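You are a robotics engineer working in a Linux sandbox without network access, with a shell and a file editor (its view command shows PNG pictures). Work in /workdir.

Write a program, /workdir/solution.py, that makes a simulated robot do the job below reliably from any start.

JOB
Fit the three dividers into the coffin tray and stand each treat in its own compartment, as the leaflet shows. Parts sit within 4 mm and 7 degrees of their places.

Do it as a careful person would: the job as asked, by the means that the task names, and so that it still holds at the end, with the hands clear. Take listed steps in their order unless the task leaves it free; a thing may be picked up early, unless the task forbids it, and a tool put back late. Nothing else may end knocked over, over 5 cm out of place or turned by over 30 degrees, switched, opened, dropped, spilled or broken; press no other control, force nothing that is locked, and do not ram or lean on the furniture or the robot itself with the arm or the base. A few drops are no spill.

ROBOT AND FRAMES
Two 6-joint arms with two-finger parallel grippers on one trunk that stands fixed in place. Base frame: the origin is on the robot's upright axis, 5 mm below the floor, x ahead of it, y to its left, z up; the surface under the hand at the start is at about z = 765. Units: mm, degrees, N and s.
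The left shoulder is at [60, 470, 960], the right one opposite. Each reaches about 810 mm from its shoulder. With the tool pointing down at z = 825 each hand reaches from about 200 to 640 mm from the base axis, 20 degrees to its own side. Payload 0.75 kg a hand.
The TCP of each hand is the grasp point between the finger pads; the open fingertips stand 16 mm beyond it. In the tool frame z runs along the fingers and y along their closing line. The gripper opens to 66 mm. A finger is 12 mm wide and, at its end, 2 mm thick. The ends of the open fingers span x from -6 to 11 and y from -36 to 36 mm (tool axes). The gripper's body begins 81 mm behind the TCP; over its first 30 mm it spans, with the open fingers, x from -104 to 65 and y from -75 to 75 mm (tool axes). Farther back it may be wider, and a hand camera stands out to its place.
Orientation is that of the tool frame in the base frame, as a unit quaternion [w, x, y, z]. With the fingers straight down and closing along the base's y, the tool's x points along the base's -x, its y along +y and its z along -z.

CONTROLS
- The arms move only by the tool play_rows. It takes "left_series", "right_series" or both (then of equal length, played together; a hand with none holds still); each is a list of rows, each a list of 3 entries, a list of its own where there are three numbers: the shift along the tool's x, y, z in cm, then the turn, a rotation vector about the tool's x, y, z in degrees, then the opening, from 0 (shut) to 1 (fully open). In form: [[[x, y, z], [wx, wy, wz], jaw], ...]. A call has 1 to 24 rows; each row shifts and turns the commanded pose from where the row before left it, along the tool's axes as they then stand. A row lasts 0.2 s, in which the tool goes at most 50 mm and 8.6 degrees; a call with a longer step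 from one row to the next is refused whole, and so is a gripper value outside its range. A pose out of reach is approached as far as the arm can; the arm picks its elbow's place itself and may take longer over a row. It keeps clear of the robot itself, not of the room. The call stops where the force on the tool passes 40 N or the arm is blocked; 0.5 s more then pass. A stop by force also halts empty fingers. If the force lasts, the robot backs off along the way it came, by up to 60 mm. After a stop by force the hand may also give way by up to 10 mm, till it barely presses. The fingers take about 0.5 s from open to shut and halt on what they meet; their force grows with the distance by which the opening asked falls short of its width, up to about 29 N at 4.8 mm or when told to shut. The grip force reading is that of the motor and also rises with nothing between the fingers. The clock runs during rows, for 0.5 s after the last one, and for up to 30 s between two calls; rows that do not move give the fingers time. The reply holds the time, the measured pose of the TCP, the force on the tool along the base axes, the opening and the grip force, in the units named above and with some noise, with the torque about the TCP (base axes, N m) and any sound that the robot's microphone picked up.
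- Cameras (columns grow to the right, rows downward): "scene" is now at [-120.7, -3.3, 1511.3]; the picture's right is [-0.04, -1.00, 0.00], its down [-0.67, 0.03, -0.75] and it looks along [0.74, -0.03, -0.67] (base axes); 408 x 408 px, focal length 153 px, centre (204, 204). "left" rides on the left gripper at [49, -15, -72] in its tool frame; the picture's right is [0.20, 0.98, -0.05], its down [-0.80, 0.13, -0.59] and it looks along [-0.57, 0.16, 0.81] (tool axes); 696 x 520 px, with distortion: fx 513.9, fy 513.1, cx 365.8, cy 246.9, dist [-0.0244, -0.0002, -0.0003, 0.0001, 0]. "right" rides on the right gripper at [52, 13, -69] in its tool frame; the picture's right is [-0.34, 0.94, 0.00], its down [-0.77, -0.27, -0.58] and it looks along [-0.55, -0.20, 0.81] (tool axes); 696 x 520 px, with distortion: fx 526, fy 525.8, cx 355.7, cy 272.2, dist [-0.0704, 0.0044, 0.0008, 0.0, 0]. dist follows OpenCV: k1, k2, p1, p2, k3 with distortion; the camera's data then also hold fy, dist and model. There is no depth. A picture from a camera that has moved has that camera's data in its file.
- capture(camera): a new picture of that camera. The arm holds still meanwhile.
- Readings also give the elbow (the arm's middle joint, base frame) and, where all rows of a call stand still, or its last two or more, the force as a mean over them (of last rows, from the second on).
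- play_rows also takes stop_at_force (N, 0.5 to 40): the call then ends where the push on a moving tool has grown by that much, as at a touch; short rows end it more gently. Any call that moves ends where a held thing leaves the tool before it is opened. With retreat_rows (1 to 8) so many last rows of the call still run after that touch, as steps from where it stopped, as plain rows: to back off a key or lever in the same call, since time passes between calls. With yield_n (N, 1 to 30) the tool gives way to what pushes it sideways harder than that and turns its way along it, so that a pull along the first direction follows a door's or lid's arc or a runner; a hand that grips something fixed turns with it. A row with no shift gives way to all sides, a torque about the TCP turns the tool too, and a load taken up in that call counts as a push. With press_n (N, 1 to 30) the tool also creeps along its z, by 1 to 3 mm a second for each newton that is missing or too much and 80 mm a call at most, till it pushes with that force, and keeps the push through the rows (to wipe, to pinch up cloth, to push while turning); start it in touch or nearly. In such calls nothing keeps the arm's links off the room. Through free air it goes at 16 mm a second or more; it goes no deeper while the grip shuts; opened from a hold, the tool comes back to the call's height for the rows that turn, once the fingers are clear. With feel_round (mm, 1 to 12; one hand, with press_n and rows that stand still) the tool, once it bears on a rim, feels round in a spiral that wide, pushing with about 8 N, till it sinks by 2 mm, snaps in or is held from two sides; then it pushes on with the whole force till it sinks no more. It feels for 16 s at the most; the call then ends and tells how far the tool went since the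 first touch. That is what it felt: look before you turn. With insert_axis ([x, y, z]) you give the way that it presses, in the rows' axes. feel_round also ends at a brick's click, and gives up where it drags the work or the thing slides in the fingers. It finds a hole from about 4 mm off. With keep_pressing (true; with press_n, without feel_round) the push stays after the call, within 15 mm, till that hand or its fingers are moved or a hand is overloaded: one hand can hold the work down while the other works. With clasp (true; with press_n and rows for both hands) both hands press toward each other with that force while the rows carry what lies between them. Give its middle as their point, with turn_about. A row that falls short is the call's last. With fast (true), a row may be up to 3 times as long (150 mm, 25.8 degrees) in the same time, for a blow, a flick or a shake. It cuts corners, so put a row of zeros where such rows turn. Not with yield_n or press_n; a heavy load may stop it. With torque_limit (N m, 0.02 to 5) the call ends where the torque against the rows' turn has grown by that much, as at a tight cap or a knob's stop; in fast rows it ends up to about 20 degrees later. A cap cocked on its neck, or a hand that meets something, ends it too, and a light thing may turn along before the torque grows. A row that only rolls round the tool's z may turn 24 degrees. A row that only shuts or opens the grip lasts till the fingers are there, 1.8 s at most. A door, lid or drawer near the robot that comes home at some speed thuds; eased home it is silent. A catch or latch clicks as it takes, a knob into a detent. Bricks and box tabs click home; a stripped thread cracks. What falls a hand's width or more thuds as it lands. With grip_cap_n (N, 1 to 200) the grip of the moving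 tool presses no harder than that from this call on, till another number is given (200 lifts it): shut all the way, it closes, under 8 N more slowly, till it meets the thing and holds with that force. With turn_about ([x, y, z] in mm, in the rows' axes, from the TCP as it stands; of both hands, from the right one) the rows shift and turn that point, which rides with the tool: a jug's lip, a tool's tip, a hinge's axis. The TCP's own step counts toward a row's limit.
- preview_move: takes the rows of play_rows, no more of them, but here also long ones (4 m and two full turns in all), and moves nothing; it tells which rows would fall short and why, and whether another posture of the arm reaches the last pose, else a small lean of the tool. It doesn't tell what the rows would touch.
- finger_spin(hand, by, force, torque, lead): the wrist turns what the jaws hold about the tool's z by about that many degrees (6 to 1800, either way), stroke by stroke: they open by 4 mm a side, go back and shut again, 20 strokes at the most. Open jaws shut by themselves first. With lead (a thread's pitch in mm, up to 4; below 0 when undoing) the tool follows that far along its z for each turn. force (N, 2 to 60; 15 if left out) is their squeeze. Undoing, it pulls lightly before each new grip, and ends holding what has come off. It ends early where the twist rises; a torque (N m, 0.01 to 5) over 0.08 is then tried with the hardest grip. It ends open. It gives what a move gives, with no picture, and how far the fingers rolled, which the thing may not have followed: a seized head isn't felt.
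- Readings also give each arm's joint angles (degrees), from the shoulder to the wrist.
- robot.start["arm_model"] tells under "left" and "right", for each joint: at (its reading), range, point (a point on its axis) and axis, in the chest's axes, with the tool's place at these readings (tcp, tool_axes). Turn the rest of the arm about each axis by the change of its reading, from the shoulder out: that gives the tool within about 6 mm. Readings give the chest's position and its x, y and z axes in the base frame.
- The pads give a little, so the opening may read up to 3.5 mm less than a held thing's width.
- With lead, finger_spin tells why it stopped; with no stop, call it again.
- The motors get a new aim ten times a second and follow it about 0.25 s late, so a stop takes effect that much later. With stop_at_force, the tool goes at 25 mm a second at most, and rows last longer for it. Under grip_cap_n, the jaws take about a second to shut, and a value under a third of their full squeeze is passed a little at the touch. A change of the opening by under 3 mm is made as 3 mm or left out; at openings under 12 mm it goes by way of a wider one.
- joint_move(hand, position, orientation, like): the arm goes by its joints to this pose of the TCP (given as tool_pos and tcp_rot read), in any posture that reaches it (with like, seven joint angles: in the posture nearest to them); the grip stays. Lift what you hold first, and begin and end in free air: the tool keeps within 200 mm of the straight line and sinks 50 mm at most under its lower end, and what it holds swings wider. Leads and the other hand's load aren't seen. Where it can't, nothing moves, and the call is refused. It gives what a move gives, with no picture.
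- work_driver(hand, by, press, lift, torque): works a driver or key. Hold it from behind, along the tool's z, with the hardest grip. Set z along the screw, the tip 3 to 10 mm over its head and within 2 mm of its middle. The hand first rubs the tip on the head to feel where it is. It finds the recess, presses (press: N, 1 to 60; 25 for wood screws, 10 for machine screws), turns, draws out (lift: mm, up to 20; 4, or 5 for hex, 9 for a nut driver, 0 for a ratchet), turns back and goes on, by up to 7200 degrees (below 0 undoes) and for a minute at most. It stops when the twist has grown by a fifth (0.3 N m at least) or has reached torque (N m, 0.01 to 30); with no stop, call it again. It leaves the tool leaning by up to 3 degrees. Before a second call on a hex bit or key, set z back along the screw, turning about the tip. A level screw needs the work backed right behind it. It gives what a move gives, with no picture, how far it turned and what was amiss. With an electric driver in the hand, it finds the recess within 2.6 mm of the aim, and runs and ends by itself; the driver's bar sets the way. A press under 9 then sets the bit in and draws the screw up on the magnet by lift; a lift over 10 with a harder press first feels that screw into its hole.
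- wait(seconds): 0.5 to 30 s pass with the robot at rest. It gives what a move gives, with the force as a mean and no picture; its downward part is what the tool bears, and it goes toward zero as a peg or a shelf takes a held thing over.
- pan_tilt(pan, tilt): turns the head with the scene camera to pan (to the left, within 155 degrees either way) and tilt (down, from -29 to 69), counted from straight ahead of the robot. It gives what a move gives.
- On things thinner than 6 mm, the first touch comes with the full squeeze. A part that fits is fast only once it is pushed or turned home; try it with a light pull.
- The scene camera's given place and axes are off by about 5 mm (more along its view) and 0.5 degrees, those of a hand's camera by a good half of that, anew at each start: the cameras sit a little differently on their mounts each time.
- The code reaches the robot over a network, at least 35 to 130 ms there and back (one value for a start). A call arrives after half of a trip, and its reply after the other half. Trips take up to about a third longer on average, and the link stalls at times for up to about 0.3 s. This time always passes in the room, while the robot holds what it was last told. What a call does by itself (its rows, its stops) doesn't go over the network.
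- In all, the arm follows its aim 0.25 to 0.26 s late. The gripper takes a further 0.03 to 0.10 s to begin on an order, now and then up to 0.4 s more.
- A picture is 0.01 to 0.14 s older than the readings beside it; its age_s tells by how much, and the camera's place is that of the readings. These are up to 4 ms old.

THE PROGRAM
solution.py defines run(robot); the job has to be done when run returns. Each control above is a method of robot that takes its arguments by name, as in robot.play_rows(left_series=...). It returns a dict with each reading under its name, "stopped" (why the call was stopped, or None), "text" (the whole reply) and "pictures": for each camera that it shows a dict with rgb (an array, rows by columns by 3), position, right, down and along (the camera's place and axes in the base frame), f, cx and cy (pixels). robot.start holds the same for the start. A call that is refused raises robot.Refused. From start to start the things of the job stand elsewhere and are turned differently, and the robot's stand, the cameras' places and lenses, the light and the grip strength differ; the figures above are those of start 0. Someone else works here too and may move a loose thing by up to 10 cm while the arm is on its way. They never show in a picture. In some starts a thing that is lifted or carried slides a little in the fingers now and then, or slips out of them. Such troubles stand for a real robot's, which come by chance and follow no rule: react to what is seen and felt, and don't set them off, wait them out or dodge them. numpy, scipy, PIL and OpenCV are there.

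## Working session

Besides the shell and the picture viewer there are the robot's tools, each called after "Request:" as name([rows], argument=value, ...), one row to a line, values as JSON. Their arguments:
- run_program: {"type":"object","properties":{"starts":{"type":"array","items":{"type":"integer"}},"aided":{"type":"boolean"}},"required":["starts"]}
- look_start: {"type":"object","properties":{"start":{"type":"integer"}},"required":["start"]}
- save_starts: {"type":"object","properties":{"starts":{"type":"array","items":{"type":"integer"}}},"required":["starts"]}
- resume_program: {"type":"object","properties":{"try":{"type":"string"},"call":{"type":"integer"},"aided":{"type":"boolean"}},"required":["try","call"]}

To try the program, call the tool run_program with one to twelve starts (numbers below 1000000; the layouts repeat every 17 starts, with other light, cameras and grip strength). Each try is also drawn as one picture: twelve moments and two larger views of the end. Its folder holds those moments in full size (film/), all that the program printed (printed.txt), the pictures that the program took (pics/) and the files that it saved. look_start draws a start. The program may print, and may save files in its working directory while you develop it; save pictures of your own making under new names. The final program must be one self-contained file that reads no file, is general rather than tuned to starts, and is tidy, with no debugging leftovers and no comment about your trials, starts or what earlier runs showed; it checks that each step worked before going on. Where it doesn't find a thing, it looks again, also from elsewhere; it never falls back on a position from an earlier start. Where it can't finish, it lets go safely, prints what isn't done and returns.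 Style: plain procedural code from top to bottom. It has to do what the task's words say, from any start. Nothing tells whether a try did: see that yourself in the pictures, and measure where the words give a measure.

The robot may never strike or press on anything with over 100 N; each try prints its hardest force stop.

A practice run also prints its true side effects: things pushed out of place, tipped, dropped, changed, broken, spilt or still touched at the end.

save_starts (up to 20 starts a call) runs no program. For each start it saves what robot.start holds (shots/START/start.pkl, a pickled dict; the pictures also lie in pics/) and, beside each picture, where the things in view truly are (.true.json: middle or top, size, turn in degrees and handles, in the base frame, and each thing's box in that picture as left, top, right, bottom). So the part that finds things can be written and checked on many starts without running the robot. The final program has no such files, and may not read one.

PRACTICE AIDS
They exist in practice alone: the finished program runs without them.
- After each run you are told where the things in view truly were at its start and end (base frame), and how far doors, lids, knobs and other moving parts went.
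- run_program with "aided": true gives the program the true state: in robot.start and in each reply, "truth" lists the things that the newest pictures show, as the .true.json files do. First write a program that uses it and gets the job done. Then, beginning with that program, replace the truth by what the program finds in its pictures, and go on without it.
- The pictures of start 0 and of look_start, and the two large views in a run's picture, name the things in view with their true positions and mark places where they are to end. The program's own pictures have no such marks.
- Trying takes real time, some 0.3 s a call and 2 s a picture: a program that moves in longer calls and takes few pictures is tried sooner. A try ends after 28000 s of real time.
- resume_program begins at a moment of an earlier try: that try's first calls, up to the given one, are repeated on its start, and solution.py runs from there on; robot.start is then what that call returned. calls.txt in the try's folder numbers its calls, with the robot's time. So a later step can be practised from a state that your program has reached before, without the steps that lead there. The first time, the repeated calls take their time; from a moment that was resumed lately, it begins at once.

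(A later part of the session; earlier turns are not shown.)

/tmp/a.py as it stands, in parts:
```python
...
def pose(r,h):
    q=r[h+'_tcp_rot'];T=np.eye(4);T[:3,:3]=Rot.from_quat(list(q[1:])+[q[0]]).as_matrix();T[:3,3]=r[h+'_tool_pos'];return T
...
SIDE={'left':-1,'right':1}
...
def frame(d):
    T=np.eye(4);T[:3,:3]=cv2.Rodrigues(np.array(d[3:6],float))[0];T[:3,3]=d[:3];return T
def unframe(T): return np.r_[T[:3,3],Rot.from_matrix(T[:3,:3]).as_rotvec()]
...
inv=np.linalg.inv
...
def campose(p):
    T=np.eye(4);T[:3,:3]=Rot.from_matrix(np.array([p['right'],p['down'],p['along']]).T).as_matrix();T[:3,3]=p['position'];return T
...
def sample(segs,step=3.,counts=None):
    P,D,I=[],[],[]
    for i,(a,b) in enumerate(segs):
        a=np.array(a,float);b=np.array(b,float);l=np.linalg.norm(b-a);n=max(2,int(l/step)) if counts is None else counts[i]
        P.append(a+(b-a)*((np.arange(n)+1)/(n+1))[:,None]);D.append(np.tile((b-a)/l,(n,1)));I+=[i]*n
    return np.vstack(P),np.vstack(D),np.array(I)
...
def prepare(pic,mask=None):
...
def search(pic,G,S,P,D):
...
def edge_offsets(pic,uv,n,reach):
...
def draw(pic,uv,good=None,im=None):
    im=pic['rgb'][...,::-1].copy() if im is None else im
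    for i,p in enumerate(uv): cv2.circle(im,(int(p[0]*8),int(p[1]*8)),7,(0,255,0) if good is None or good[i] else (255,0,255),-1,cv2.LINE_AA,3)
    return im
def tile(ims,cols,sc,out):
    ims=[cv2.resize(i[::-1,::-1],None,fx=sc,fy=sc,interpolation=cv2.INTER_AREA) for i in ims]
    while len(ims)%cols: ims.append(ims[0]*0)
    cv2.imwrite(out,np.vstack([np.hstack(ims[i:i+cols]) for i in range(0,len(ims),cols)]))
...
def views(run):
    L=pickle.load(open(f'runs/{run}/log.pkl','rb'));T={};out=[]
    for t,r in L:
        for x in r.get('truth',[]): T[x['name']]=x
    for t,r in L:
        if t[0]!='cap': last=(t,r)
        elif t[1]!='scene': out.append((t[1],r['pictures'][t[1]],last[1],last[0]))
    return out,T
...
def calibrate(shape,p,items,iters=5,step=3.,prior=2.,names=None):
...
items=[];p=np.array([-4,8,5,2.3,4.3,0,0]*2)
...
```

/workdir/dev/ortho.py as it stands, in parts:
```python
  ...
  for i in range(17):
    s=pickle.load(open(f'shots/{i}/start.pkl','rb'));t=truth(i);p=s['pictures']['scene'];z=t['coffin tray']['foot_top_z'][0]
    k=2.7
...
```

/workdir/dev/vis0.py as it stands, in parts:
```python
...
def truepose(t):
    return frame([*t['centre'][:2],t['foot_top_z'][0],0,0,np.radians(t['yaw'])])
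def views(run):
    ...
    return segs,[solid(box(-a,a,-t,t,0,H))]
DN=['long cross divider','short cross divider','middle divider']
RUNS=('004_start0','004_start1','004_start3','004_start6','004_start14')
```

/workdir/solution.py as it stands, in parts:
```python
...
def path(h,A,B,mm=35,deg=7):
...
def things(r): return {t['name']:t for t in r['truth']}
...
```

View /workdir/v/b.png

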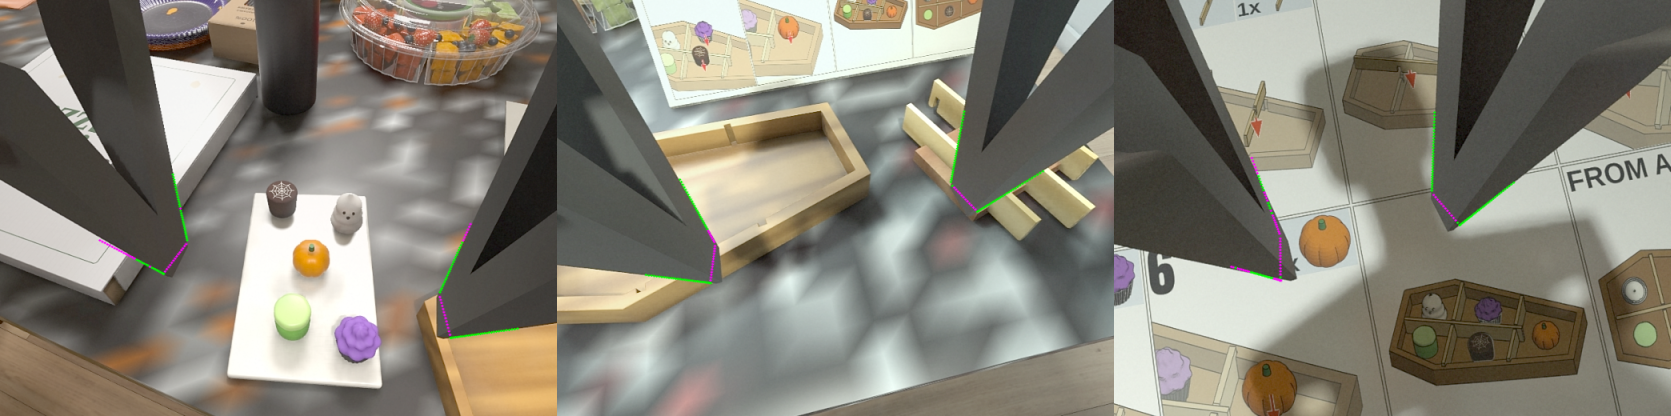

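```bash
cd /workdir; cat dev/base0.py dev/kin0.py dev/vis0.py dev/cal0.py - > /tmp/a.py <<'EOF'
V=views('005_start0')[0]
# rough corner pixels in the upright 0.8 montage for openings 66, 36: far edge point, corner, corner, near edge point
hand={0:[[(30,140),(108,260),(113,300),(10,291)],[(380,60),(371,182),(390,212),(500,140)]],
      2:[[(90,80),(176,250),(182,279),(40,246)],[(322,80),(317,200),(334,230),(450,155)]],
      4:[[(170,110),(228,240),(232,264),(100,218)],[(271,80),(273,210),(289,244),(400,158)]]}
planes={}
for vi,F in hand.items():
    h,pic,r,tag=V[vi];prepare(pic);gap={0:66,2:36.3,4:13.2}[vi];M=inv(pose(r,h))@campose(pic)@frame([-.65,.87,.23,0,-.002,-.002])
    K=np.array([[pic['f'],0,pic['cx']-.5],[0,pic['fy'],pic['cy']-.5],[0,0,1]])
    for s,pts in zip((1,-1),F):
        px=np.array([695,519])-np.array(pts)/.8
        for e in range(3):
            a,b=px[e],px[e+1]
            for reach in(5,2):
                t=(b-a)/np.linalg.norm(b-a);n=np.tile([-t[1],t[0]],(30,1));uv=a+(b-a)*np.linspace(.15,.85,30)[:,None];o,w=edge_offsets(pic,uv,n,reach);q=uv+o[:,None]*n
                l=cv2.fitLine(q.astype('f4'),cv2.DIST_HUBER,.3,.01,.001).ravel();a,b=[l[2:]+l[:2]*((x-l[2:])@l[:2]) for x in(a,b)]
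            rays=np.c_[cv2.undistortPoints(np.array([a,b])[:,None],K,pic['dist'])[:,0],[1,1]]@M[:3,:3].T;N=np.cross(*rays);N/=np.linalg.norm(N)
            planes.setdefault((s,e),[]).append(np.r_[N,N@(M[:3,3]-[0,s*gap/2,0])])
for (s,e),Pn in planes.items():
    Pn=np.array(Pn);ax=0 if e==1 else 2;o=[i for i in range(3) if i!=ax]
    out=[]
    for v in((-5,8) if e==1 else(16,-14)):
        x=np.zeros(3);x[ax]=v;x[o],res=np.linalg.lstsq(Pn[:,o],Pn[:,3]-Pn[:,ax]*v)[:2];out+=[x,res**.5]
    print(s,e,*out)
EOF
python3 /tmp/a.py
```

```text
1 0 [ 0.4  -1.63 16.  ] [0.71] [-13.9    3.45 -14.  ] [0.88]
1 1 [-5.   -0.47 18.43] [0.56] [ 8.   -0.97 14.87] [0.12]
1 2 [ 9.25 -0.36 16.  ] [0.46] [ 15.23  12.61 -14.  ] [0.65]
-1 0 [-0.59 -0.48 16.  ] [0.15] [-12.16  -3.9  -14.  ] [0.04]
-1 1 [-5.   -0.77 15.94] [0.06] [ 8.   -0.75 15.91] [0.04]
-1 2 [ 7.36 -5.59 16.  ] [0.62] [ 17.49  -9.22 -14.  ] [0.82]
```

```bash
cd /workdir; cat /tmp/a.py - > /tmp/b.py <<'EOF'
from scipy.optimize import least_squares
def fshape(p,gap):
    segs=[];x0,x1,a0,a1,t0,b,y0,c=p
    for s in(1,-1):
        q=lambda x,o,d:[(x0-a0*d/20,x1+a1*d/20)[x],s*(gap/2+y0+(t0+b*d/20 if o else c*d/20)),16-d]
        segs+=[(q(0,0,0),q(0,0,24)),(q(0,0,0),q(1,0,0)),(q(1,1,0),q(1,1,24))]
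    return segs,[]
p0=np.array([-1,9,7,5,1,6,0,1.])
def res(p):
    segs=fshape(p[:8],0)[0];out=[]
    for i,k in enumerate(planes):
        Pn=np.array(planes[k])
        for x in segs[i]: out+=list((Pn[:,:3]@(x+p[8:])-Pn[:,3])/.2)
    return np.r_[out,(p[:8]-p0)/3,p[8:]/1.5]
o=least_squares(res,np.r_[p0,0,0,0],loss='soft_l1');print(o.x,o.fun[:36].std());p=o.x[:8];items=[]
def add(h,pic,r):
    prepare(pic);G=inv(campose(pic))@pose(r,h);Sg=np.diag([2,2,2.5,.003,.003,.003])**2;gap=r[h+'_opening']
    segs,sol=fshape(p,gap);P,D,I=sample(segs,.8)
    items.append(dict(pic=pic,G=G,S=Sg,arg=(gap,),d=search(pic,G,Sg,P,D)));del pic['maps']
for rep in range(3):
    items.clear()
    for i in range(17):
        s=pickle.load(open(f'shots/{i}/start.pkl','rb'))
        for h in SIDE: add(h,s['pictures'][h],s)
    for h,pic,r,tag in views('005_start0')[0][:3]: add(h,pic,r)
    p=calibrate(fshape,p,items,5,.8,2.)
d=np.array([x['d'] for x in items])*[1,1,1,57,57,57];print(d[:34].mean(0),d[:34].std(0));print(d[34:]);print(np.array([x['f']['q'] for x in items]))
for i in(0,1,3,6,14): print(i,[unframe(x['G']@inv(frame(x['d']))@inv(x['G']))[:3] for x in items[2*i:2*i+2]])
tile([draw(x['pic'],x['uv'],x['f']['good'],(255*(x['pic']['rgb'][...,::-1]/255)**.6).astype('u1')) for x in (items[2],items[5],items[-1])],3,.8,'v/b.png')
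EOF
python3 /tmp/b.py | tail -n +7
```

```text
[-0.81  8.93  8.64  4.73  1.75  7.49 -0.24  2.76  0.03 -0.74 -0.7 ] 1.5970345781715949
[-2.2   7.54  7.13  4.1   2.55  8.61  0.11  1.99] q 0.924 0.43 rms 0.21
[-2.16  7.59  7.07  4.11  2.53  8.57  0.09  1.95] q 0.991 0.96 rms 0.17
[-2.16  7.59  7.07  4.11  2.53  8.57  0.09  1.95] q 0.991 0.96 rms 0.17
[-0.1   0.29  0.15 -0.    0.01 -0.  ] [2.58 1.58 3.1  0.13 0.08 0.17]
[[ 1.36  0.29  0.4  -0.09  0.01  0.12]
 [ 1.2   0.46  0.31 -0.17 -0.08  0.14]
 [ 0.89  0.08  0.65 -0.18 -0.08  0.17]]
[0.99 1.   0.99 0.99 0.99 0.99 0.99 0.99 1.   0.98 0.98 0.99 1.   1.   1.   0.99 0.99 1.   0.99 1.   0.98 1.   0.96 0.99 0.97 1.   0.97 1.   0.99 1.   1.   1.   0.99 0.99 0.99 1.   0.99]
0 [array([1.66, 0.45, 2.38]), array([0.18, 1.16, 0.31])]
1 [array([ 2.15, -2.27,  0.56]), array([-1.25, -1.05, -2.61])]
3 [array([ 1.29, -3.58, -0.66]), array([-0.57, -0.98,  1.21])]
6 [array([ 1.02,  2.16, -2.04]), array([ 1.  ,  2.23, -4.69])]
14 [array([ 0.47, -0.28, -0.48]), array([-2.11,  0.86, -4.72])]
```

View /workdir/v/b.png

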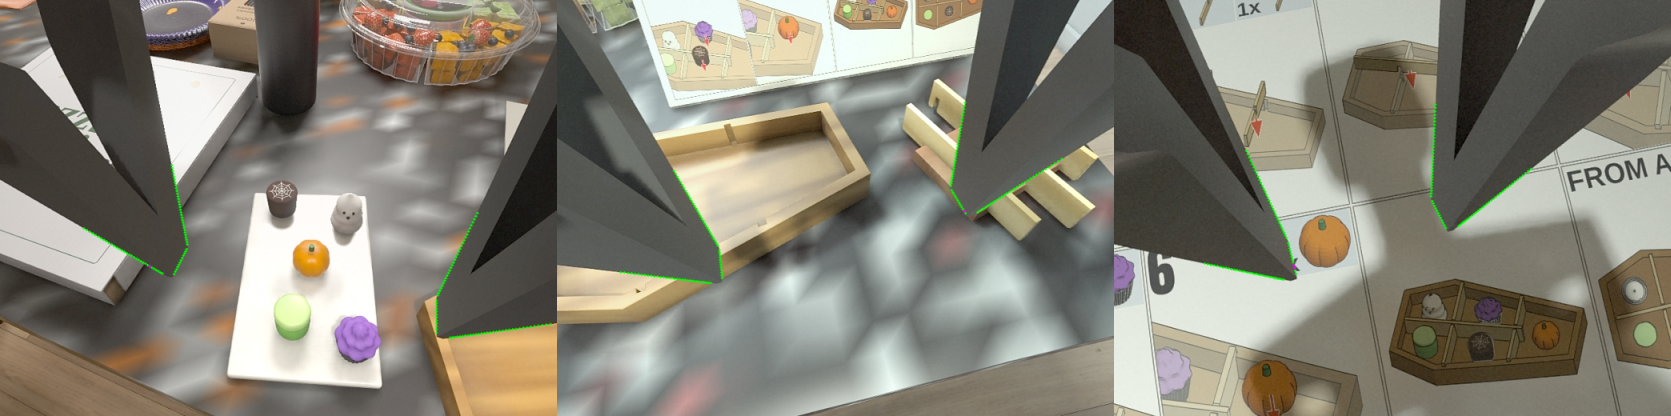

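```bash
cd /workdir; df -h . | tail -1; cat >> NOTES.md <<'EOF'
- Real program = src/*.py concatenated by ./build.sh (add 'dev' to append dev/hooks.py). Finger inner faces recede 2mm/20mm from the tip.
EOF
cat > src/00_head.py <<'EOF'
"""Fits three dividers into the coffin tray and stands a treat in each compartment.

The scene camera gives a rough map. The hand cameras match the edges of known shapes, and one
Kalman filter keeps the places of the things together with the errors of arms and cameras.
Lengths are mm and angles radians, unless a name or a comment says degrees.
"""
import cv2
import numpy as np
from numpy.linalg import inv, norm
from scipy.spatial import ConvexHull
from scipy.spatial.transform import Rotation

DEG = np.pi / 180
HANDS = ("left", "right")
OTHER = {"left": "right", "right": "left"}
FULL_GAP = 66.0
TOOL_DOWN = np.diag([-1.0, 1.0, -1.0])
PAD = np.array([2.7, 0.0, 11.0])  # middle of the finger pads in the tool frame

# Shapes at nominal size; their common scale is measured. A thing's frame is in the middle of its
# foot. The tray's x runs from its head to its foot, a divider's x along its length.
TRAY_OUTLINE = np.array([[-134.5, -54.6], [-64.9, -82.1], [134.5, -46.1],
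                         [134.5, 46.1], [-64.9, 82.1], [-134.5, 54.6]])
WALL, FLOOR, RIM = 9.7, 9.05, 32.25
SLOT_WIDTH = 6.0
SLOT_END = {"long divider": 74.4, "short divider": 57.7}
HALF_LENGTH = {"long divider": 73.5, "short divider": 56.9, "middle divider": 86.0}
THICKNESS, HEIGHT = 4.95, 29.6
DIVIDERS = tuple(HALF_LENGTH)

# A treat is a stack of convex lobes, each a profile of (radius, height) turned about z.
LOBES = {
    "marshmallow": [[(13.5, 0), (15.3, 1), (16, 3), (16.7, 29), (16.6, 33), (15.6, 35), (13.5, 35.9)]],
    "ghost": [[(15, 0), (17.2, 2), (18, 5.5), (17.3, 9.5), (15.3, 13)],
              [(15, 14), (16, 17), (16.3, 20), (15.7, 23), (14, 26)],
              [(13.6, 27), (14.3, 31), (14.1, 35), (12.6, 39), (9.5, 42), (5, 44.5)],
              [(5, 44), (1.2, 49.8)]],
    "brownie": [[(15, 0), (16.5, 1), (17, 3), (18.1, 25), (17.7, 27.5), (16, 29.2), (10, 29.8)]],
    "cupcake": [[(14.5, 0), (15.2, 1), (18, 21)],
                [(17, 21), (18.7, 24.5), (17.5, 27.5), (12.8, 35), (6, 44), (2.5, 46.8)]],
    "pumpkin": [[(10, 0), (14.5, 2.5), (17.7, 8), (19.1, 15), (18.8, 21), (16.8, 27), (13, 31.3), (8, 33)],
                [(3.1, 32.5), (2.5, 39.8)]],
}
TREATS = tuple(LOBES)
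ROUGHNESS = {"marshmallow": 0.4, "ghost": 0.4, "brownie": 0.4, "cupcake": 0.9, "pumpkin": 0.6}
GRIP_WIDTH = {"marshmallow": 33, "ghost": 33, "brownie": 36, "cupcake": 37, "pumpkin": 39}

# The leaflet: its steps, and each part's x, y and turn in the tray's frame.
STEPS = (("long divider", "short divider"), ("middle divider",),
         ("ghost", "marshmallow"), ("cupcake", "brownie"), ("pumpkin",))
PLACES = {"long divider": (-51.8, 0, 90 * DEG), "short divider": (39.9, 0, 90 * DEG),
          "middle divider": (-35.8, 0, 0), "ghost": (-86.4, 29.6, 0),
          "marshmallow": (-86.4, -29.6, 0), "cupcake": (-4.9, 30.6, 0),
          "brownie": (-4.9, -30.6, 0), "pumpkin": (84.2, 0, 0)}
THINGS = ("tray",) + DIVIDERS + TREATS

W = {}  # all that is known about the robot and the room; filled by begin()
EOF
cat > src/10_geometry.py <<'EOF'


# ---------------------------------------------------------------- geometry

def frame(x=0.0, y=0.0, z=0.0, rx=0.0, ry=0.0, rz=0.0):
    """A 4 x 4 pose from a shift and a rotation vector."""
    pose = np.eye(4)
    pose[:3, :3] = cv2.Rodrigues(np.array([rx, ry, rz], float))[0]
    pose[:3, 3] = x, y, z
    return pose


def unframe(pose):
    return np.r_[pose[:3, 3], Rotation.from_matrix(pose[:3, :3]).as_rotvec()]


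def apply(pose, points):
    return np.asarray(points, float) @ pose[:3, :3].T + pose[:3, 3]


def wrap(angle):
    return (angle + np.pi) % (2 * np.pi) - np.pi


def heading(pose):
    return np.arctan2(pose[1, 0], pose[0, 0])


def tilt(pose):
    return np.arccos(np.clip(pose[2, 2], -1, 1))


def tool_pose(position, azimuth, lean):
    """Fingers down, then leaning so that they point toward the azimuth."""
    pose = frame(*position, rz=azimuth) @ frame(ry=-lean)
    pose[:3, :3] = pose[:3, :3] @ TOOL_DOWN
    return pose


def project(picture, points):
    """Pixels of points that are given in the camera's frame."""
    depth = np.maximum(points[..., 2], 1)
    x = np.clip(points[..., 0] / depth, -1.5, 1.5)
    y = np.clip(points[..., 1] / depth, -1.5, 1.5)
    k1, k2, p1, p2, k3 = (float(k) for k in picture.get("dist", np.zeros(5)))
    r = x * x + y * y
    gain = 1 + r * (k1 + r * (k2 + r * k3))
    u = picture["f"] * (x * gain + 2 * p1 * x * y + p2 * (r + 2 * x * x))
    v = picture.get("fy", picture["f"]) * (y * gain + p1 * (r + 2 * y * y) + 2 * p2 * x * y)
    return np.stack([u + picture["cx"] - 0.5, v + picture["cy"] - 0.5], -1)


def given_camera(picture):
    pose = frame(*picture["position"])
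    axes = np.array([picture["right"], picture["down"], picture["along"]]).T
    pose[:3, :3] = Rotation.from_matrix(axes).as_matrix()
    return pose


def box(xs, ys, zs):
    return np.array([[x, y, z] for x in xs for y in ys for z in zs], float)


def solid(points):
    """The bounding planes of the convex hull of the points."""
    return np.unique(ConvexHull(points).equations.round(5), axis=0)


def placed(solids, pose, size=1.0):
    back = inv(pose)
    return [planes * [1, 1, 1, size] @ back for planes in solids]


def hidden(points, eye, solids, grow=-0.15):
    """Which of the points the solids hide from the eye."""
    covered = np.zeros(len(points), bool)
    for planes in solids:
        rate = (eye - points) @ planes[:, :3].T
        rate[np.abs(rate) < 1e-9] = 1e-9
        cross = (grow - planes[:, 3] - points @ planes[:, :3].T) / rate
        enter = np.where(rate < 0, cross, 0).max(1).clip(0)
        covered |= enter < np.where(rate > 0, cross, 1).min(1).clip(None, 1)
    return covered


def gaps(points, solids):
    """Each point's distance from the nearest solid, below zero inside it."""
    if not solids:
        return np.full(len(points), 1e3)
    planes = np.vstack(solids)
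    starts = np.cumsum([0] + [len(s) for s in solids[:-1]])
    return np.maximum.reduceat(planes[:, :3] @ points.T + planes[:, 3:], starts).min(0)


# ---------------------------------------------------------------- kinematics

def forward(hand, q):
    ahead, up, forearm, wrist = W["links"]
    return (frame(*W["shoulder"][hand], rz=q[0]) @ frame(ry=q[1]) @ frame(ahead, 0, up, ry=q[2])
            @ frame(z=forearm, rz=q[3]) @ frame(ry=q[4]) @ frame(z=wrist, rz=q[5]))


def inverse(hand, pose):
    """Joint angles with the elbow up; out of reach, those of the stretched arm."""
    ahead, up, forearm, wrist = W["links"]
    upper, crook = np.hypot(ahead, up), np.arctan2(ahead, up)
    to = pose[:3, 3] - wrist * pose[:3, 2] - W["shoulder"][hand]
    far = np.clip(norm(to), 50, upper + forearm - 1e-6)
    waist = np.arctan2(to[1], to[0])
    inner = np.arccos((upper ** 2 + far ** 2 - forearm ** 2) / (2 * upper * far))
    shoulder = np.arctan2(norm(to[:2]), to[2]) - inner - crook
    elbow = np.arccos((far ** 2 - upper ** 2 - forearm ** 2) / (2 * upper * forearm)) + crook
    rest = frame(ry=-shoulder - elbow) @ frame(rz=-waist) @ pose
    return np.array([waist, shoulder, elbow, np.arctan2(rest[1, 2], rest[0, 2]), tilt(rest),
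                     np.arctan2(rest[2, 1], -rest[2, 0])])


def joint_room(hand, pose):
    """Degrees that the tightest joint has to spare at this pose, below zero out of reach."""
    q = inverse(hand, pose) / DEG
    return min((q - [-120, -40, 19, -110, 12, -166]).min(), ([120, 69, 150, 110, 122, 166] - q).min())
EOF
cat > src/20_shapes.py <<'EOF'


# ---------------------------------------------------------------- shapes

def sample_edges(segments, density=3.0):
    """Points along the segments, with their directions and their segments' numbers."""
    points, directions, numbers = [], [], []
    for number, (a, b) in enumerate(np.array(segments, float)):
        length = norm(b - a)
        count = max(2, int(density * np.sqrt(length)))
        points.append(a + np.outer(np.arange(1, count + 1) / (count + 1), b - a))
        directions.append(np.tile((b - a) / length, (count, 1)))
        numbers += [number] * count
    return np.vstack(points), np.vstack(directions), np.array(numbers)


def tray_shape():
    outer = TRAY_OUTLINE
    along = np.roll(outer, -1, 0) - outer
    inward = np.c_[-along[:, 1], along[:, 0]] / norm(along, axis=1)[:, None]
    inner = np.array([outer[i] + np.linalg.solve([inward[i - 1], inward[i]], [WALL, WALL])
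                      for i in range(6)])
    segments, solids = [], [solid([[*p, z] for p in outer for z in (0, FLOOR)])]
    for i in range(6):
        for ring, z in ((outer, 0), (outer, RIM), (inner, RIM), (inner, FLOOR)):
            segments.append(([*ring[i - 1], z], [*ring[i], z]))
        segments.append(([*outer[i], 0], [*outer[i], RIM]))
        wall = (outer[i - 1], outer[i], inner[i - 1], inner[i])
        solids.append(solid([[*p, z] for p in wall for z in (0, RIM)]))
    for name, end in SLOT_END.items():
        cheeks = PLACES[name][0] + np.array([-0.5, 0.5]) * SLOT_WIDTH
        for side in (-1, 1):
            segments.append([[x, side * end, RIM] for x in cheeks])
            for x in cheeks:
                y = side * np.interp(x, inner[[4, 3], 0], inner[[4, 3], 1])
                segments += [([x, y, RIM], [x, side * end, RIM]), ([x, y, RIM], [x, y, FLOOR])]
    edges = sample_edges(segments)
    return {"edges": edges, "solids": solids, "cloud": edges[0][::6], "middle": np.array([0, 0, RIM / 2])}


def divider_shape(name):
    half, side, bevel, depth = HALF_LENGTH[name], THICKNESS / 2, 1.5, 15.4
    cut = SLOT_WIDTH / 2
    notch = [(-cut - bevel, 0), (-cut, bevel), (-cut, depth), (cut, depth), (cut, bevel), (cut + bevel, 0)]
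    below, above = [], [(-x, HEIGHT - z) for x, z in notch]
    if name == "middle divider":
        below = [(PLACES[cross][0] - PLACES[name][0] + x, z) for cross in SLOT_END for x, z in notch]
        above = []
    outline = ([(-half, bevel), (bevel - half, 0)] + below
               + [(half - bevel, 0), (half, bevel), (half, HEIGHT)] + above + [(-half, HEIGHT)])
    segments = []
    for (x, z), (x2, z2) in zip(outline, outline[1:] + outline[:1]):
        if np.hypot(x2 - x, z2 - z) > 3:
            segments += [([x, y, z], [x2, y, z2]) for y in (-side, side)]
        if z == HEIGHT:
            segments.append(([x, -side, z], [x, side, z]))
    return {"edges": sample_edges(segments),
            "solids": [solid(box((-half, half), (-side, side), (0, HEIGHT)))],
            "cloud": box(np.linspace(-half, half, 15), (0,), (0, HEIGHT / 2, HEIGHT)),
            "middle": np.array([0, 0, HEIGHT / 2])}


def revolve(profile, count):
    turn = np.arange(count) * 2 * np.pi / count
    return np.array([[r * np.cos(a), r * np.sin(a), z] for r, z in profile for a in turn])


def treat_shape(name):
    profile = [point for lobe in LOBES[name] for point in lobe]
    return {"lobes": [revolve(lobe, 60) for lobe in LOBES[name]],
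            "solids": [solid(revolve(profile, 10))], "cloud": revolve(profile, 8),
            "middle": np.array([0, 0, profile[-1][1] / 2])}


def silhouette(lobes, eye):
    """Points, directions and arc numbers of a treat's outline as seen from the eye."""
    sight = -eye / norm(eye)
    across = np.linalg.svd(sight[None])[2][1:]

    def flat(points):
        return (1000 * (points - eye) @ across.T / ((points - eye) @ sight)[:, None]).astype("f4")

    rings = [lobe[cv2.convexHull(flat(lobe), returnPoints=False)[:, 0]] for lobe in lobes]
    points, directions = [], []
    for ring in rings:
        loop = np.vstack([ring, ring[:1]])
        way = np.r_[0, np.cumsum(norm(np.diff(flat(loop), axis=0), axis=1))] * norm(eye) / 1000
        marks = np.arange(0.5, way[-1], 1.2)
        on = np.stack([np.interp(marks, way, c) for c in loop.T], -1)
        along = np.diff(loop, axis=0)[np.searchsorted(way, marks) - 1]
        others = [flat(other) for other in rings if other is not ring]
        free = [all(cv2.pointPolygonTest(o, p.tolist(), False) < 0 for o in others) for p in flat(on)]
        points.append(on[free])
        directions.append((along / norm(along, axis=1)[:, None])[free])
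    points = np.vstack(points)
    return points, np.vstack(directions), np.arange(len(points)) // 15


def visible_edges(name, eye):
    shape = SHAPES[name]
    if name in TREATS:
        return silhouette(shape["lobes"], eye)
    seen = ~hidden(shape["edges"][0], eye, shape["solids"])
    return tuple(part[seen] for part in shape["edges"])


def fingertip_edges(gap):
    """The outline of the fingertips as their own hand's camera sees it."""
    lines = np.array([[(-2.16, 0.1, 16), (-10.64, 2.43, -8)], [(-2.16, 0.1, 16), (7.59, 0.1, 16)],
                      [(7.59, 2.62, 16), (12.52, 12.9, -8)]]) + [0, gap / 2, 0]
    return sample_edges(np.vstack([lines, lines * [1, -1, 1]]), 5.0)


def finger_section(gap, back):
    """Corners of one finger's cross-section, so far back from its tip."""
    flare = min(back, 58)
    return box((-3.5 - 0.36 * flare, 8.3 + 0.28 * flare),
               (gap / 2 + 0.08 * flare, gap / 2 + 2.5 + 0.37 * flare), (16 - back,))


def hand_parts(hand, gap):
    """Corners of the hand's convex parts: two fingers, camera, rail, housing and wrist."""
    finger = np.vstack([finger_section(gap, back) for back in (0, 58, 97)])
    camera = apply(W["bracket"][hand], box((-11, 11), (-11, 11), (-22, 0)))
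    return [finger, finger * [1, -1, 1], camera, box((-22, 22), (-75, 75), (-112, -81)),
            box((-106, -30), (-26, 26), (-160, -98)), box((-40, 36), (-36, 36), (-230, -112))]


def hand_cloud(hand, gap):
    """Points on the hand's surface, densest at the fingertips."""
    key = (hand, round(gap))
    if key not in W["hand clouds"]:
        finger = np.vstack([finger_section(gap, back) for back in (0, 4, 8, 12, 16, 20, 25, 31, 38, 47, 58, 75)])
        finger = np.vstack([finger, (finger[1::4] + finger[3::4]) / 2])
        body = [np.unique(((p[:, None] + p) / 2).reshape(-1, 3).round(2), axis=0) for p in hand_parts(hand, gap)[2:]]
        W["hand clouds"][key] = np.vstack([finger, finger * [1, -1, 1]] + body)
    return W["hand clouds"][key]


def hand_solids(hand, pose):
    return placed([solid(part) for part in hand_parts(hand, W["gap"][hand])], pose)


SHAPES = {"tray": tray_shape(), **{name: divider_shape(name) for name in DIVIDERS},
          **{name: treat_shape(name) for name in TREATS}}
EOF
cat > src/30_estimate.py <<'EOF'


# ---------------------------------------------------------------- the estimate

# The filter's state: table height and scale, then six numbers for each of these.
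BLOCKS = [(hand, part) for hand in HANDS for part in ("joints", "mount", "flex")] + list(THINGS)
AT = {block: slice(2 + 6 * i, 8 + 6 * i) for i, block in enumerate(BLOCKS)}
FLEX = np.array([0.8, 0.8, 0.8, 0.2 * DEG, 0.2 * DEG, 0.2 * DEG])


def doubt(sideways, up, tipped, turned):
    """Standard deviations of a pose, from mm and degrees."""
    return np.array([sideways, sideways, up, tipped * DEG, tipped * DEG, turned * DEG])


def loosen(block, spread):
    W["P"][AT[block], AT[block]] += np.diag(spread ** 2)


def scale():
    return W["x"][1]


def table_z():
    return W["x"][0]


def where(name, x=None):
    """The true pose of the table, a hand's tool or a thing."""
    x = W["x"] if x is None else x
    if name == "table":
        return frame(z=x[0])
    if name in HANDS:
        return forward(name, W["q"][name] + x[AT[name, "joints"]]) @ frame(*x[AT[name, "flex"]])
    return where(W["on"][name], x) @ W["base"][name] @ frame(*x[AT[name]])


def camera(hand, x=None):
    x = W["x"] if x is None else x
    return where(hand, x) @ W["bracket"][hand] @ frame(*x[AT[hand, "mount"]])


def middle(name):
    return apply(where(name), SHAPES[name]["middle"] * scale())


def put(name, carrier, pose, spread):
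    """Begins a thing's estimate anew, riding on the table, the tray or a hand."""
    W["base"][name] = inv(where(carrier)) @ pose
    W["on"][name] = carrier
    W["x"][AT[name]] = 0
    W["P"][AT[name], :] = 0
    W["P"][:, AT[name]] = 0
    loosen(name, spread)


def held_by(hand):
    return next((name for name, carrier in W["on"].items() if carrier == hand), None)


def thing_solids(but=()):
    return [planes for name in W["on"] if name not in but
            for planes in placed(SHAPES[name]["solids"], where(name), scale())]


def note_joints(hand, read_pose):
    """Takes a new reading; the farther the arm went, the less is known of how it flexes."""
    q = inverse(hand, read_pose)
    way = np.abs(q - W["q"][hand]).max()
    if way > 0.15 * DEG:
        keep = 0.93 * np.exp(-way / (40 * DEG))
        block = AT[hand, "flex"]
        W["x"][block] *= keep
        W["P"][block, :] *= keep
        W["P"][:, block] *= keep
        loosen((hand, "flex"), FLEX * np.sqrt(1 - keep ** 2))
    W["q"][hand] = q


def expected(hand, name):
    """A nominal shape's pose before the hand's camera, and how it depends on the state."""
    def before_camera(x):
        pose = inv(camera(hand, x)) @ where(name, x)
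        if name != hand:
            pose[:3, 3] /= x[1]
        return pose

    x = W["x"]
    pose = before_camera(x)
    back = inv(pose)
    slopes = np.zeros((6, len(x)))
    chain = (hand, name, W["on"].get(name))
    blocks = [AT[b] for b in BLOCKS if b in chain or b[0] in chain]
    for i in np.r_[tuple([slice(0, 2)] + blocks)]:
        nudged = x.copy()
        nudged[i] += 1e-5
        change = back @ before_camera(nudged)
        slopes[:, i] = np.r_[change[:3, 3], change[2, 1], change[0, 2], change[1, 0]] / 1e-5
    return pose, slopes


def fuse(slopes, prior, fit):
    """The Kalman update for a shape that was fitted under this prior."""
    cross = W["P"] @ slopes.T
    W["x"] += cross @ np.linalg.solve(prior, fit["shift"])
    W["P"] -= cross @ np.linalg.solve(np.eye(6) + fit["information"] @ prior, fit["information"]) @ cross.T
    W["P"] = (W["P"] + W["P"].T) / 2
EOF
cat > src/40_vision.py <<'EOF'


# ---------------------------------------------------------------- matching edges

RADII = (24, 12, 6, 3, 1.5)  # px by which the levels of the edge maps forgive a miss
UNSEEN = 90  # an edge map's value where the picture tells nothing
FIT_NOISE = np.diag(doubt(0.1, 0.1, 0.05, 0.05) ** 2)


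def finger_mask(picture, hand):
    """The pixels that the hand's own fingers cover."""
    mask = np.zeros(picture["rgb"].shape[:2], "u1")
    share = np.linspace(0, 1, 30)[:, None, None, None]
    for finger in hand_parts(hand, W["gap"][hand])[:2]:
        corners = apply(inv(camera(hand)) @ where(hand), finger)
        points = (corners[:, None] * share + corners * (1 - share)).reshape(-1, 3)
        points = points[np.abs(points[:, :2]).max(1) < 1.45 * points[:, 2]]
        cv2.fillConvexPoly(mask, cv2.convexHull(project(picture, points).astype("i4")), 1)
    return cv2.dilate(mask, np.ones((11, 11), "u1")) > 0


def prepare(picture, hand):
    """A view: the picture with its gradients and, for twelve directions, maps of sharp edges."""
    image = cv2.GaussianBlur(np.log(np.asarray(picture["rgb"], "f4") + 40), (0, 0), 0.8)
    gx, gy = cv2.Scharr(image, -1, 1, 0) / 32, cv2.Scharr(image, -1, 0, 1) / 32
    mean = np.full((1, 3), 1 / 3, "f4")
    xx, xy, yy = (cv2.GaussianBlur(cv2.transform(g, mean), (0, 0), 0.7) for g in (gx * gx, gx * gy, gy * gy))
    turns = [(float(np.cos(a)), float(np.sin(a))) for a in np.arange(12) * np.pi / 12]
    slope = [np.sqrt(np.maximum(xx * c * c + xy * 2 * c * s + yy * s * s, 0)) for c, s in turns]
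    maps = np.zeros((len(RADII), 12) + xx.shape, "u1")
    for k in range(12):
        ground = np.maximum(cv2.GaussianBlur(slope[k], (0, 0), 3), 2 * slope[k - 6])
        ridge = np.maximum(slope[k] - ground - 0.002, 0)
        ridge = (255 * ridge / (ridge + 0.008)).astype("u1")
        for level, radius in enumerate(RADII):
            size = int(radius / 2) * 2 + 1
            maps[level, k] = cv2.blur(cv2.dilate(ridge, np.ones((size, size), "u1")), (size, size))
    return dict(picture, hand=hand, gx=gx, gy=gy, maps=maps, mask=finger_mask(picture, hand))


def pixel_index(view, uv):
    """Rows and columns of these pixels, and which of them show the room."""
    rows, columns = view["mask"].shape
    u, v = np.rint(uv[..., 0]).astype(int), np.rint(uv[..., 1]).astype(int)
    row, column = v.clip(4, rows - 5), u.clip(4, columns - 5)
    return row, column, (row == v) & (column == u) & ~view["mask"][row, column]


def edge_support(view, level, uv, normal):
    """From 0 to 1, how much of an edge with that normal lies at each pixel."""
    row, column, shown = pixel_index(view, uv)
    direction = np.rint(np.arctan2(normal[..., 1], normal[..., 0]) * 12 / np.pi).astype(int) % 12
    return np.where(shown, view["maps"][level][direction, row, column], UNSEEN) / 255


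def linearise(view, pose, points, directions):
    """Pixels and normals of edge points, and their motion along the normals with the pose."""
    uv = project(view, apply(pose, points))
    along = project(view, apply(pose, points + 0.1 * directions)) - uv
    normal = np.c_[-along[:, 1], along[:, 0]] / (norm(along, axis=1)[:, None] + 1e-9)
    moved = [project(view, apply(pose @ frame(*step), points)) - uv for step in 1e-4 * np.eye(6)]
    return uv, normal, np.stack([(m * normal).sum(1) for m in moved], -1) / 1e-4


def search(view, pose, prior, points, directions, finest):
    """The change of pose that lays the edges best on the picture's, by ever finer sampling."""
    uv, normal, motion = linearise(view, pose, points, directions)
    spread = np.sqrt(((motion @ prior) * motion).sum(1))
    size = np.array(view["mask"].shape[::-1])
    near = (np.abs(uv - size / 2) < size / 2 + spread[:, None]).all(1)
    keep = np.flatnonzero(near & ((spread > 10) | pixel_index(view, uv)[2]))
    if len(keep) < 8:
        return np.zeros(6)
    keep = keep[::1 + len(keep) // 300]
    points, normal, motion = points[keep].astype("f4"), normal[keep], motion[keep]
    first = min(sum(radius > 1.2 * np.median(spread[keep]) for radius in RADII), finest - 1)
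    firmness, random = inv(prior), W["random"]
    count = 3000 if first < 2 else 1000
    tries = random.standard_normal((count, 6)) @ np.linalg.cholesky(prior).T
    tries *= np.linspace(0, 1.6, count)[:, None]
    for level in np.repeat(np.arange(first, finest + 1), 3):
        turns = (pose[:3, :3] @ Rotation.from_rotvec(tries[:, 3:]).as_matrix()).astype("f4")
        seen = points @ turns.transpose(0, 2, 1) + apply(pose, tries[:, :3]).astype("f4")[:, None]
        score = edge_support(view, level, project(view, seen), normal).mean(1) * min(len(points), 150)
        best = tries[np.argsort(0.5 * ((tries @ firmness) * tries).sum(1) - score)[:40]]
        step = np.linalg.cholesky(inv(2 * firmness + motion.T @ motion * 6 / len(points) / RADII[level] ** 2))
        tries = np.vstack([best, np.repeat(best, 10, 0) + random.standard_normal((400, 6)) @ step.T])
    return best[0]


def nearest_edges(view, uv, normal, reach):
    """How far along each normal the picture's edge lies, and how clear it is."""
    way = np.arange(-reach - 1, reach + 1.01, 0.5)
    along = np.c_[normal[:, 1], -normal[:, 0]]
    slope = 0
    for aside in (-1.5, 0, 1.5):
        at = ((uv + aside * along)[:, None] + way[:, None] * normal[:, None]).astype("f4")
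        slope = slope + cv2.remap(view["gx"], at, None, cv2.INTER_CUBIC) * normal[:, None, :1]
        slope = slope + cv2.remap(view["gy"], at, None, cv2.INTER_CUBIC) * normal[:, None, 1:]
    slope = np.sqrt((slope ** 2).mean(2)) / 3
    way, before, here, after = way[2:-2], slope[:, 1:-3], slope[:, 2:-2], slope[:, 3:-1]
    merit = ((here >= before) & (here > after)) * here / (here + 0.02) * np.exp(-(way / reach) ** 2)
    pick = np.arange(len(uv)), merit.argmax(1)
    before, here, after = before[pick], here[pick], after[pick]
    fine = (0.25 * (before - after) / np.minimum(before - 2 * here + after, -1e-9)).clip(-0.5, 0.5)
    return way[pick[1]] + fine, (merit[pick] > 0) * here ** 2 / (here ** 2 + 0.015 ** 2)


def fit_edges(view, pose, prior, edges_from, roughness=0.0):
    """Fits a shape whose visible edges edges_from(pose) gives. None if too little is in view."""
    slack = max(1.0, roughness * view["f"] / norm(pose[:3, 3]))
    points, directions, _ = edges_from(pose)
    if len(points) < 12:
        return None
    shift = search(view, pose, prior, points, directions, 4 if slack < 1.5 else 3)
    points, directions, numbers = edges_from(pose @ frame(*shift))
    firmness = inv(prior)
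    for reach in np.array([4, 3, 2, 2]) * slack:
        uv, normal, motion = linearise(view, pose @ frame(*shift), points, directions)
        shown = pixel_index(view, uv)[2]
        if shown.sum() < 12:
            return None
        motion, edge = motion[shown], numbers[shown]
        offset, clear = nearest_edges(view, uv[shown], normal[shown], reach)
        step = np.zeros(6)
        for _ in range(4):
            weight = clear / (1 + ((offset - motion @ step) / (0.35 * reach)) ** 2) ** 2
            weight /= slack ** 2 * (0.4 ** 2 + 0.3 ** 2 * np.bincount(edge, weight)[edge])
            information = motion.T @ (motion * weight[:, None])
            step = np.linalg.solve(information + firmness, motion.T @ (weight * offset) - firmness @ shift)
        shift = unframe(frame(*shift) @ frame(*step))
    good = (np.abs(offset - motion @ step) < 1.2 * slack) & (clear > 0.25)
    return {"shift": shift, "information": information, "quality": good.mean(), "good": good,
            "points": points[shown], "uv": uv[shown]}


def fit_thing(view, name, pose, prior, screens):
    """Fits a thing; screens are the solids that may hide it, in the camera's frame."""
    def edges_from(at):
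        edges = visible_edges(name, inv(at)[:3, 3])
        seen = ~hidden(apply(at, edges[0]) * scale(), np.zeros(3), screens, -0.4)
        return tuple(part[seen] for part in edges)

    return fit_edges(view, pose, prior, edges_from, ROUGHNESS.get(name, 0.0))


def screens_for(view, name):
    other = OTHER[view["hand"]]
    return placed(thing_solids([name]) + hand_solids(other, where(other)), inv(camera(view["hand"])))


def track(view, name):
    """Updates a thing from a view. True if it was seen, False if missed, None if out of sight."""
    pose, slopes = expected(view["hand"], name)
    screens = screens_for(view, name)
    own = slopes[:, AT[name]]
    if W["on"][name] in HANDS:
        astray = doubt(4, 5, 6, 0) if name in TREATS else np.array([6, 0.5, 5, 2 * DEG, 7 * DEG, DEG])
    else:
        astray = doubt(6, 0, 0, 0 if name in TREATS else 4)
    best = None
    for extra in (np.zeros(6), astray):
        prior = slopes @ W["P"] @ slopes.T + own @ np.diag(extra ** 2) @ own.T + FIT_NOISE
        fit = fit_thing(view, name, pose, prior, screens)
        if fit and (best is None or fit["quality"] > best[0]["quality"] + 0.1 and len(fit["good"]) > 50):
            best = fit, prior, extra
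        if best is None or len(best[0]["good"]) < 30:
            return None
        if best[0]["quality"] > 0.8:
            break
    fit, prior, extra = best
    if fit["quality"] < (0.7 if extra.any() else 0.6):
        return False if len(fit["good"]) > 60 else None
    loosen(name, extra)
    fuse(slopes, prior, fit)
    return True


def take(hand):
    picture = W["robot"].capture(camera=hand)["pictures"][hand]
    note_joints(hand, given_camera(picture) @ inv(W["bracket"][hand]))
    return prepare(picture, hand)


def look(hand, *names):
    """Takes a picture and updates the tray and the named things. The view tells which were seen."""
    view = take(hand)
    view["seen"] = {name: track(view, name) for name in dict.fromkeys(("tray",) + names) if name in W["on"]}
    view["camera"] = camera(hand)
    return view


def find_own_fingers(view):
    """Measures how the camera sits on its hand, by the open fingertips."""
    hand = view["hand"]
    pose, slopes = expected(hand, hand)
    prior = slopes @ W["P"] @ slopes.T + np.diag(doubt(0.3, 0.4, 0.15, 0.15) ** 2)
    unmasked = dict(view, mask=np.zeros_like(view["mask"]))
    fit = fit_edges(unmasked, pose, prior, lambda _: fingertip_edges(FULL_GAP))
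    if fit is None or fit["quality"] < 0.8:
        return False
    fuse(slopes, prior, fit)
    return True
EOF
cat > src/60_motion.py <<'EOF'


# ---------------------------------------------------------------- moving

def read_pose(reply, hand):
    w, x, y, z = reply[hand + "_tcp_rot"]
    pose = frame(*reply[hand + "_tool_pos"])
    pose[:3, :3] = Rotation.from_quat([x, y, z, w]).as_matrix()
    return pose


def begin(robot):
    start = robot.start
    W.clear()
    W.update({"robot": robot, "random": np.random.default_rng(0), "on": {}, "base": {}, "fixed": [],
              "hand clouds": {}, "x": np.zeros(2 + 6 * len(BLOCKS))})
    W["x"][:2] = 760, 1
    W["P"] = np.diag(np.r_[10, 0.06, np.zeros(6 * len(BLOCKS))] ** 2)
    for key in ("shoulder", "q", "aim", "gap", "jaw", "bracket", "lens", "sag", "play"):
        W[key] = {}
    for hand in HANDS:
        model = start["arm_model"][hand]
        point = np.array(model["point"])
        upper = point[3] - point[1]
        crook = np.arccos(upper[2] / norm(upper)) * np.sign(upper[:2] @ (point[5] - point[1])[:2])
        crook -= model["at"][1] * DEG
        W["links"] = (norm(upper) * np.sin(crook), norm(upper) * np.cos(crook),
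                      norm(point[5] - point[3]), norm(model["tcp"] - point[5]))
        W["shoulder"][hand] = start["chest position"] + point[1]
    for hand in HANDS:
        W["aim"][hand] = read_pose(start, hand)
        W["q"][hand] = inverse(hand, W["aim"][hand])
        W["gap"][hand] = W["jaw"][hand] = FULL_GAP
        W["lens"][hand] = start["pictures"][hand]
        W["bracket"][hand] = inv(W["aim"][hand]) @ given_camera(start["pictures"][hand])
        W["sag"][hand] = np.array([0, 0.5, -0.1, -0.1, 0.2, 0]) * DEG
        W["play"][hand] = np.array([0.3, 0.65, 0.3, 0.35, 0.2, 0.45]) * DEG
        loosen((hand, "joints"), np.array([0.8, 0.6, 0.8, 2.2, 1.8, 3]) * DEG)
        loosen((hand, "mount"), doubt(2, 3.5, 0.3, 0.3))
        loosen((hand, "flex"), FLEX)


def play(hand, aims, **options):
    """Plays one row for each of these commanded poses. False if the call was cut short."""
    for first in range(0, len(aims), 24):
        rows = []
        for aim in aims[first:first + 24]:
            step = unframe(inv(W["aim"][hand]) @ aim)
            step *= min(1, 49 / (norm(step[:3]) + 1e-9), 8.5 * DEG / (norm(step[3:]) + 1e-9))
            step = step.round(7)
            rows.append([(step[:3] / 10).tolist(), (step[3:] / DEG).tolist(), float(W["jaw"][hand] / FULL_GAP)])
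            W["aim"][hand] = W["aim"][hand] @ frame(*step)
        reply = W["robot"].play_rows(**{hand + "_series": rows}, **options)
        for each in HANDS:
            W["gap"][each] = reply[each + "_opening"]
        note_joints(hand, read_pose(reply, hand))
        if reply["stopped"] or "out of reach" in reply["text"]:
            W["aim"][hand] = read_pose(reply, hand)
            return False
    return True


def set_jaw(hand, gap, rows=2, **options):
    W["jaw"][hand] = min(gap, FULL_GAP)
    return play(hand, [W["aim"][hand]] * rows, **options)


def waypoints(hand, start, goal, pace, eased=False):
    """Poses from start to goal, at most pace mm apart, that keep the wrist on a straight line."""
    wrist = W["links"][3]

    def numbers(pose):
        angles = Rotation.from_matrix(pose[:3, :3] @ TOOL_DOWN).as_euler("ZYX")
        centre = pose[:3, 3] - wrist * pose[:3, 2]
        out = centre - W["shoulder"][hand]
        waist = np.arctan2(out[1], out[0])
        return np.r_[centre[:2], pose[2, 3], waist + wrap(angles[0] - waist), angles[1:]]

    a, b = numbers(start), numbers(goal)
    way = max(norm(goal[:3, 3] - start[:3, 3]), norm((b - a)[:3]), 300 * norm((b - a)[3:]))
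    shares = np.linspace(0, 1, int(way / pace * (1.5 if eased else 1)) + 2)[1:]
    poses = []
    for share in shares ** 2 * (3 - 2 * shares) if eased else shares:
        now = a + (b - a) * share
        pose = np.eye(4)
        pose[:3, :3] = Rotation.from_euler("ZYX", now[3:]).as_matrix() @ TOOL_DOWN
        pose[:3, 3] = *(now[:2] + wrist * pose[:2, 2]), now[2]
        poses.append(pose)
    return poses


def follow(hand, poses, learn=False):
    """Leads the true tool through the poses; each joint is aimed past its friction and sag."""
    unflex = inv(frame(*W["x"][AT[hand, "flex"]]))
    joints = np.array([inverse(hand, pose @ unflex) for pose in poses]) - W["x"][AT[hand, "joints"]]
    steps = np.diff(np.vstack([W["q"][hand], joints]), axis=0)
    ways = np.clip(steps * min(len(poses), 4) / (0.08 * DEG), -1, 1)
    aims = [forward(hand, q) for q in joints - W["sag"][hand] + ways * W["play"][hand]]
    if not play(hand, aims + aims[-1:]):
        return False
    if learn:
        miss = np.clip(joints[-1] - W["q"][hand], -1.5 * DEG, 1.5 * DEG) * (np.abs(ways[-1]) == 1)
        W["sag"][hand] -= 0.35 * miss
        W["play"][hand] = np.clip(W["play"][hand] + 0.12 * ways[-1] * miss, 0.1 * DEG, 1.1 * DEG)
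    return True


def move(hand, goal, pace=8.0, learn=True):
    return follow(hand, waypoints(hand, where(hand), goal, pace, eased=pace > 10), learn and pace <= 10)


def apart(a, b):
    """How far two poses differ, with a degree counted as 1 mm."""
    step = unframe(inv(a) @ b)
    return max(norm(step[:3]), norm(step[3:]) / DEG)


def settle(hand, goal, within=1.0, tries=4, pace=6.0):
    """Moves to the goal and corrects until the tool is there. False if a call was cut short."""
    for _ in range(tries):
        if not move(hand, goal, pace):
            return False
        if apart(where(hand), goal) < within:
            break
    return True
EOF
cat > build.sh <<'EOF'
#!/bin/bash
cd /workdir; cat src/*.py > solution.py
for f in "$@"; do cat dev/$f.py >> solution.py; done
cat src/*.py > dev/sol.py
python3 -m py_compile solution.py
EOF
chmod +x build.sh; ./build.sh
cat > dev/tools.py <<'EOF'
import sys,pickle,json,time,glob
sys.path.insert(0,'/workdir/dev')
import numpy as np,cv2,sol
from sol import *
np.set_printoptions(precision=2,suppress=True,linewidth=200)
TN={'tray':'coffin tray','long divider':'long cross divider','short divider':'short cross divider','middle divider':'middle divider','ghost':'meringue ghost','marshmallow':'lime marshmallow','cupcake':'mini cupcake','brownie':'cobweb brownie','pumpkin':'pumpkin cake'}
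RUNS=('004_start0','004_start1','004_start3','004_start6','004_start14')
class Fake:
    def __init__(s,start): s.start=start
def draw(pic,uv,good=None,im=None):
    im=pic['rgb'][...,::-1].copy() if im is None else im
    for i,p in enumerate(uv): cv2.circle(im,(int(p[0]*8),int(p[1]*8)),8,(0,255,0) if good is None or good[i] else (255,0,255),-1,cv2.LINE_AA,3)
    return im
def tile(ims,cols,sc,out='/workdir/v/a.png',flip=True,labels=None):
    ims=[cv2.resize(i[::-1,::-1] if flip else i,None,fx=sc,fy=sc,interpolation=cv2.INTER_AREA) for i in ims]
    for im,l in zip(ims,labels or []): cv2.putText(im,str(l),(3,14),0,.5,(0,255,255),1)
    while len(ims)%cols: ims.append(ims[0]*0)
    cv2.imwrite(out,np.vstack([np.hstack(ims[i:i+cols]) for i in range(0,len(ims),cols)]))
def truepose(t): return frame(*t['centre'][:2],t['foot_top_z'][0],rz=t['yaw']*DEG)
def oldviews(run):
    L=pickle.load(open(f'/workdir/runs/{run}/log.pkl','rb'));T={};out=[]
    for t,r in L:
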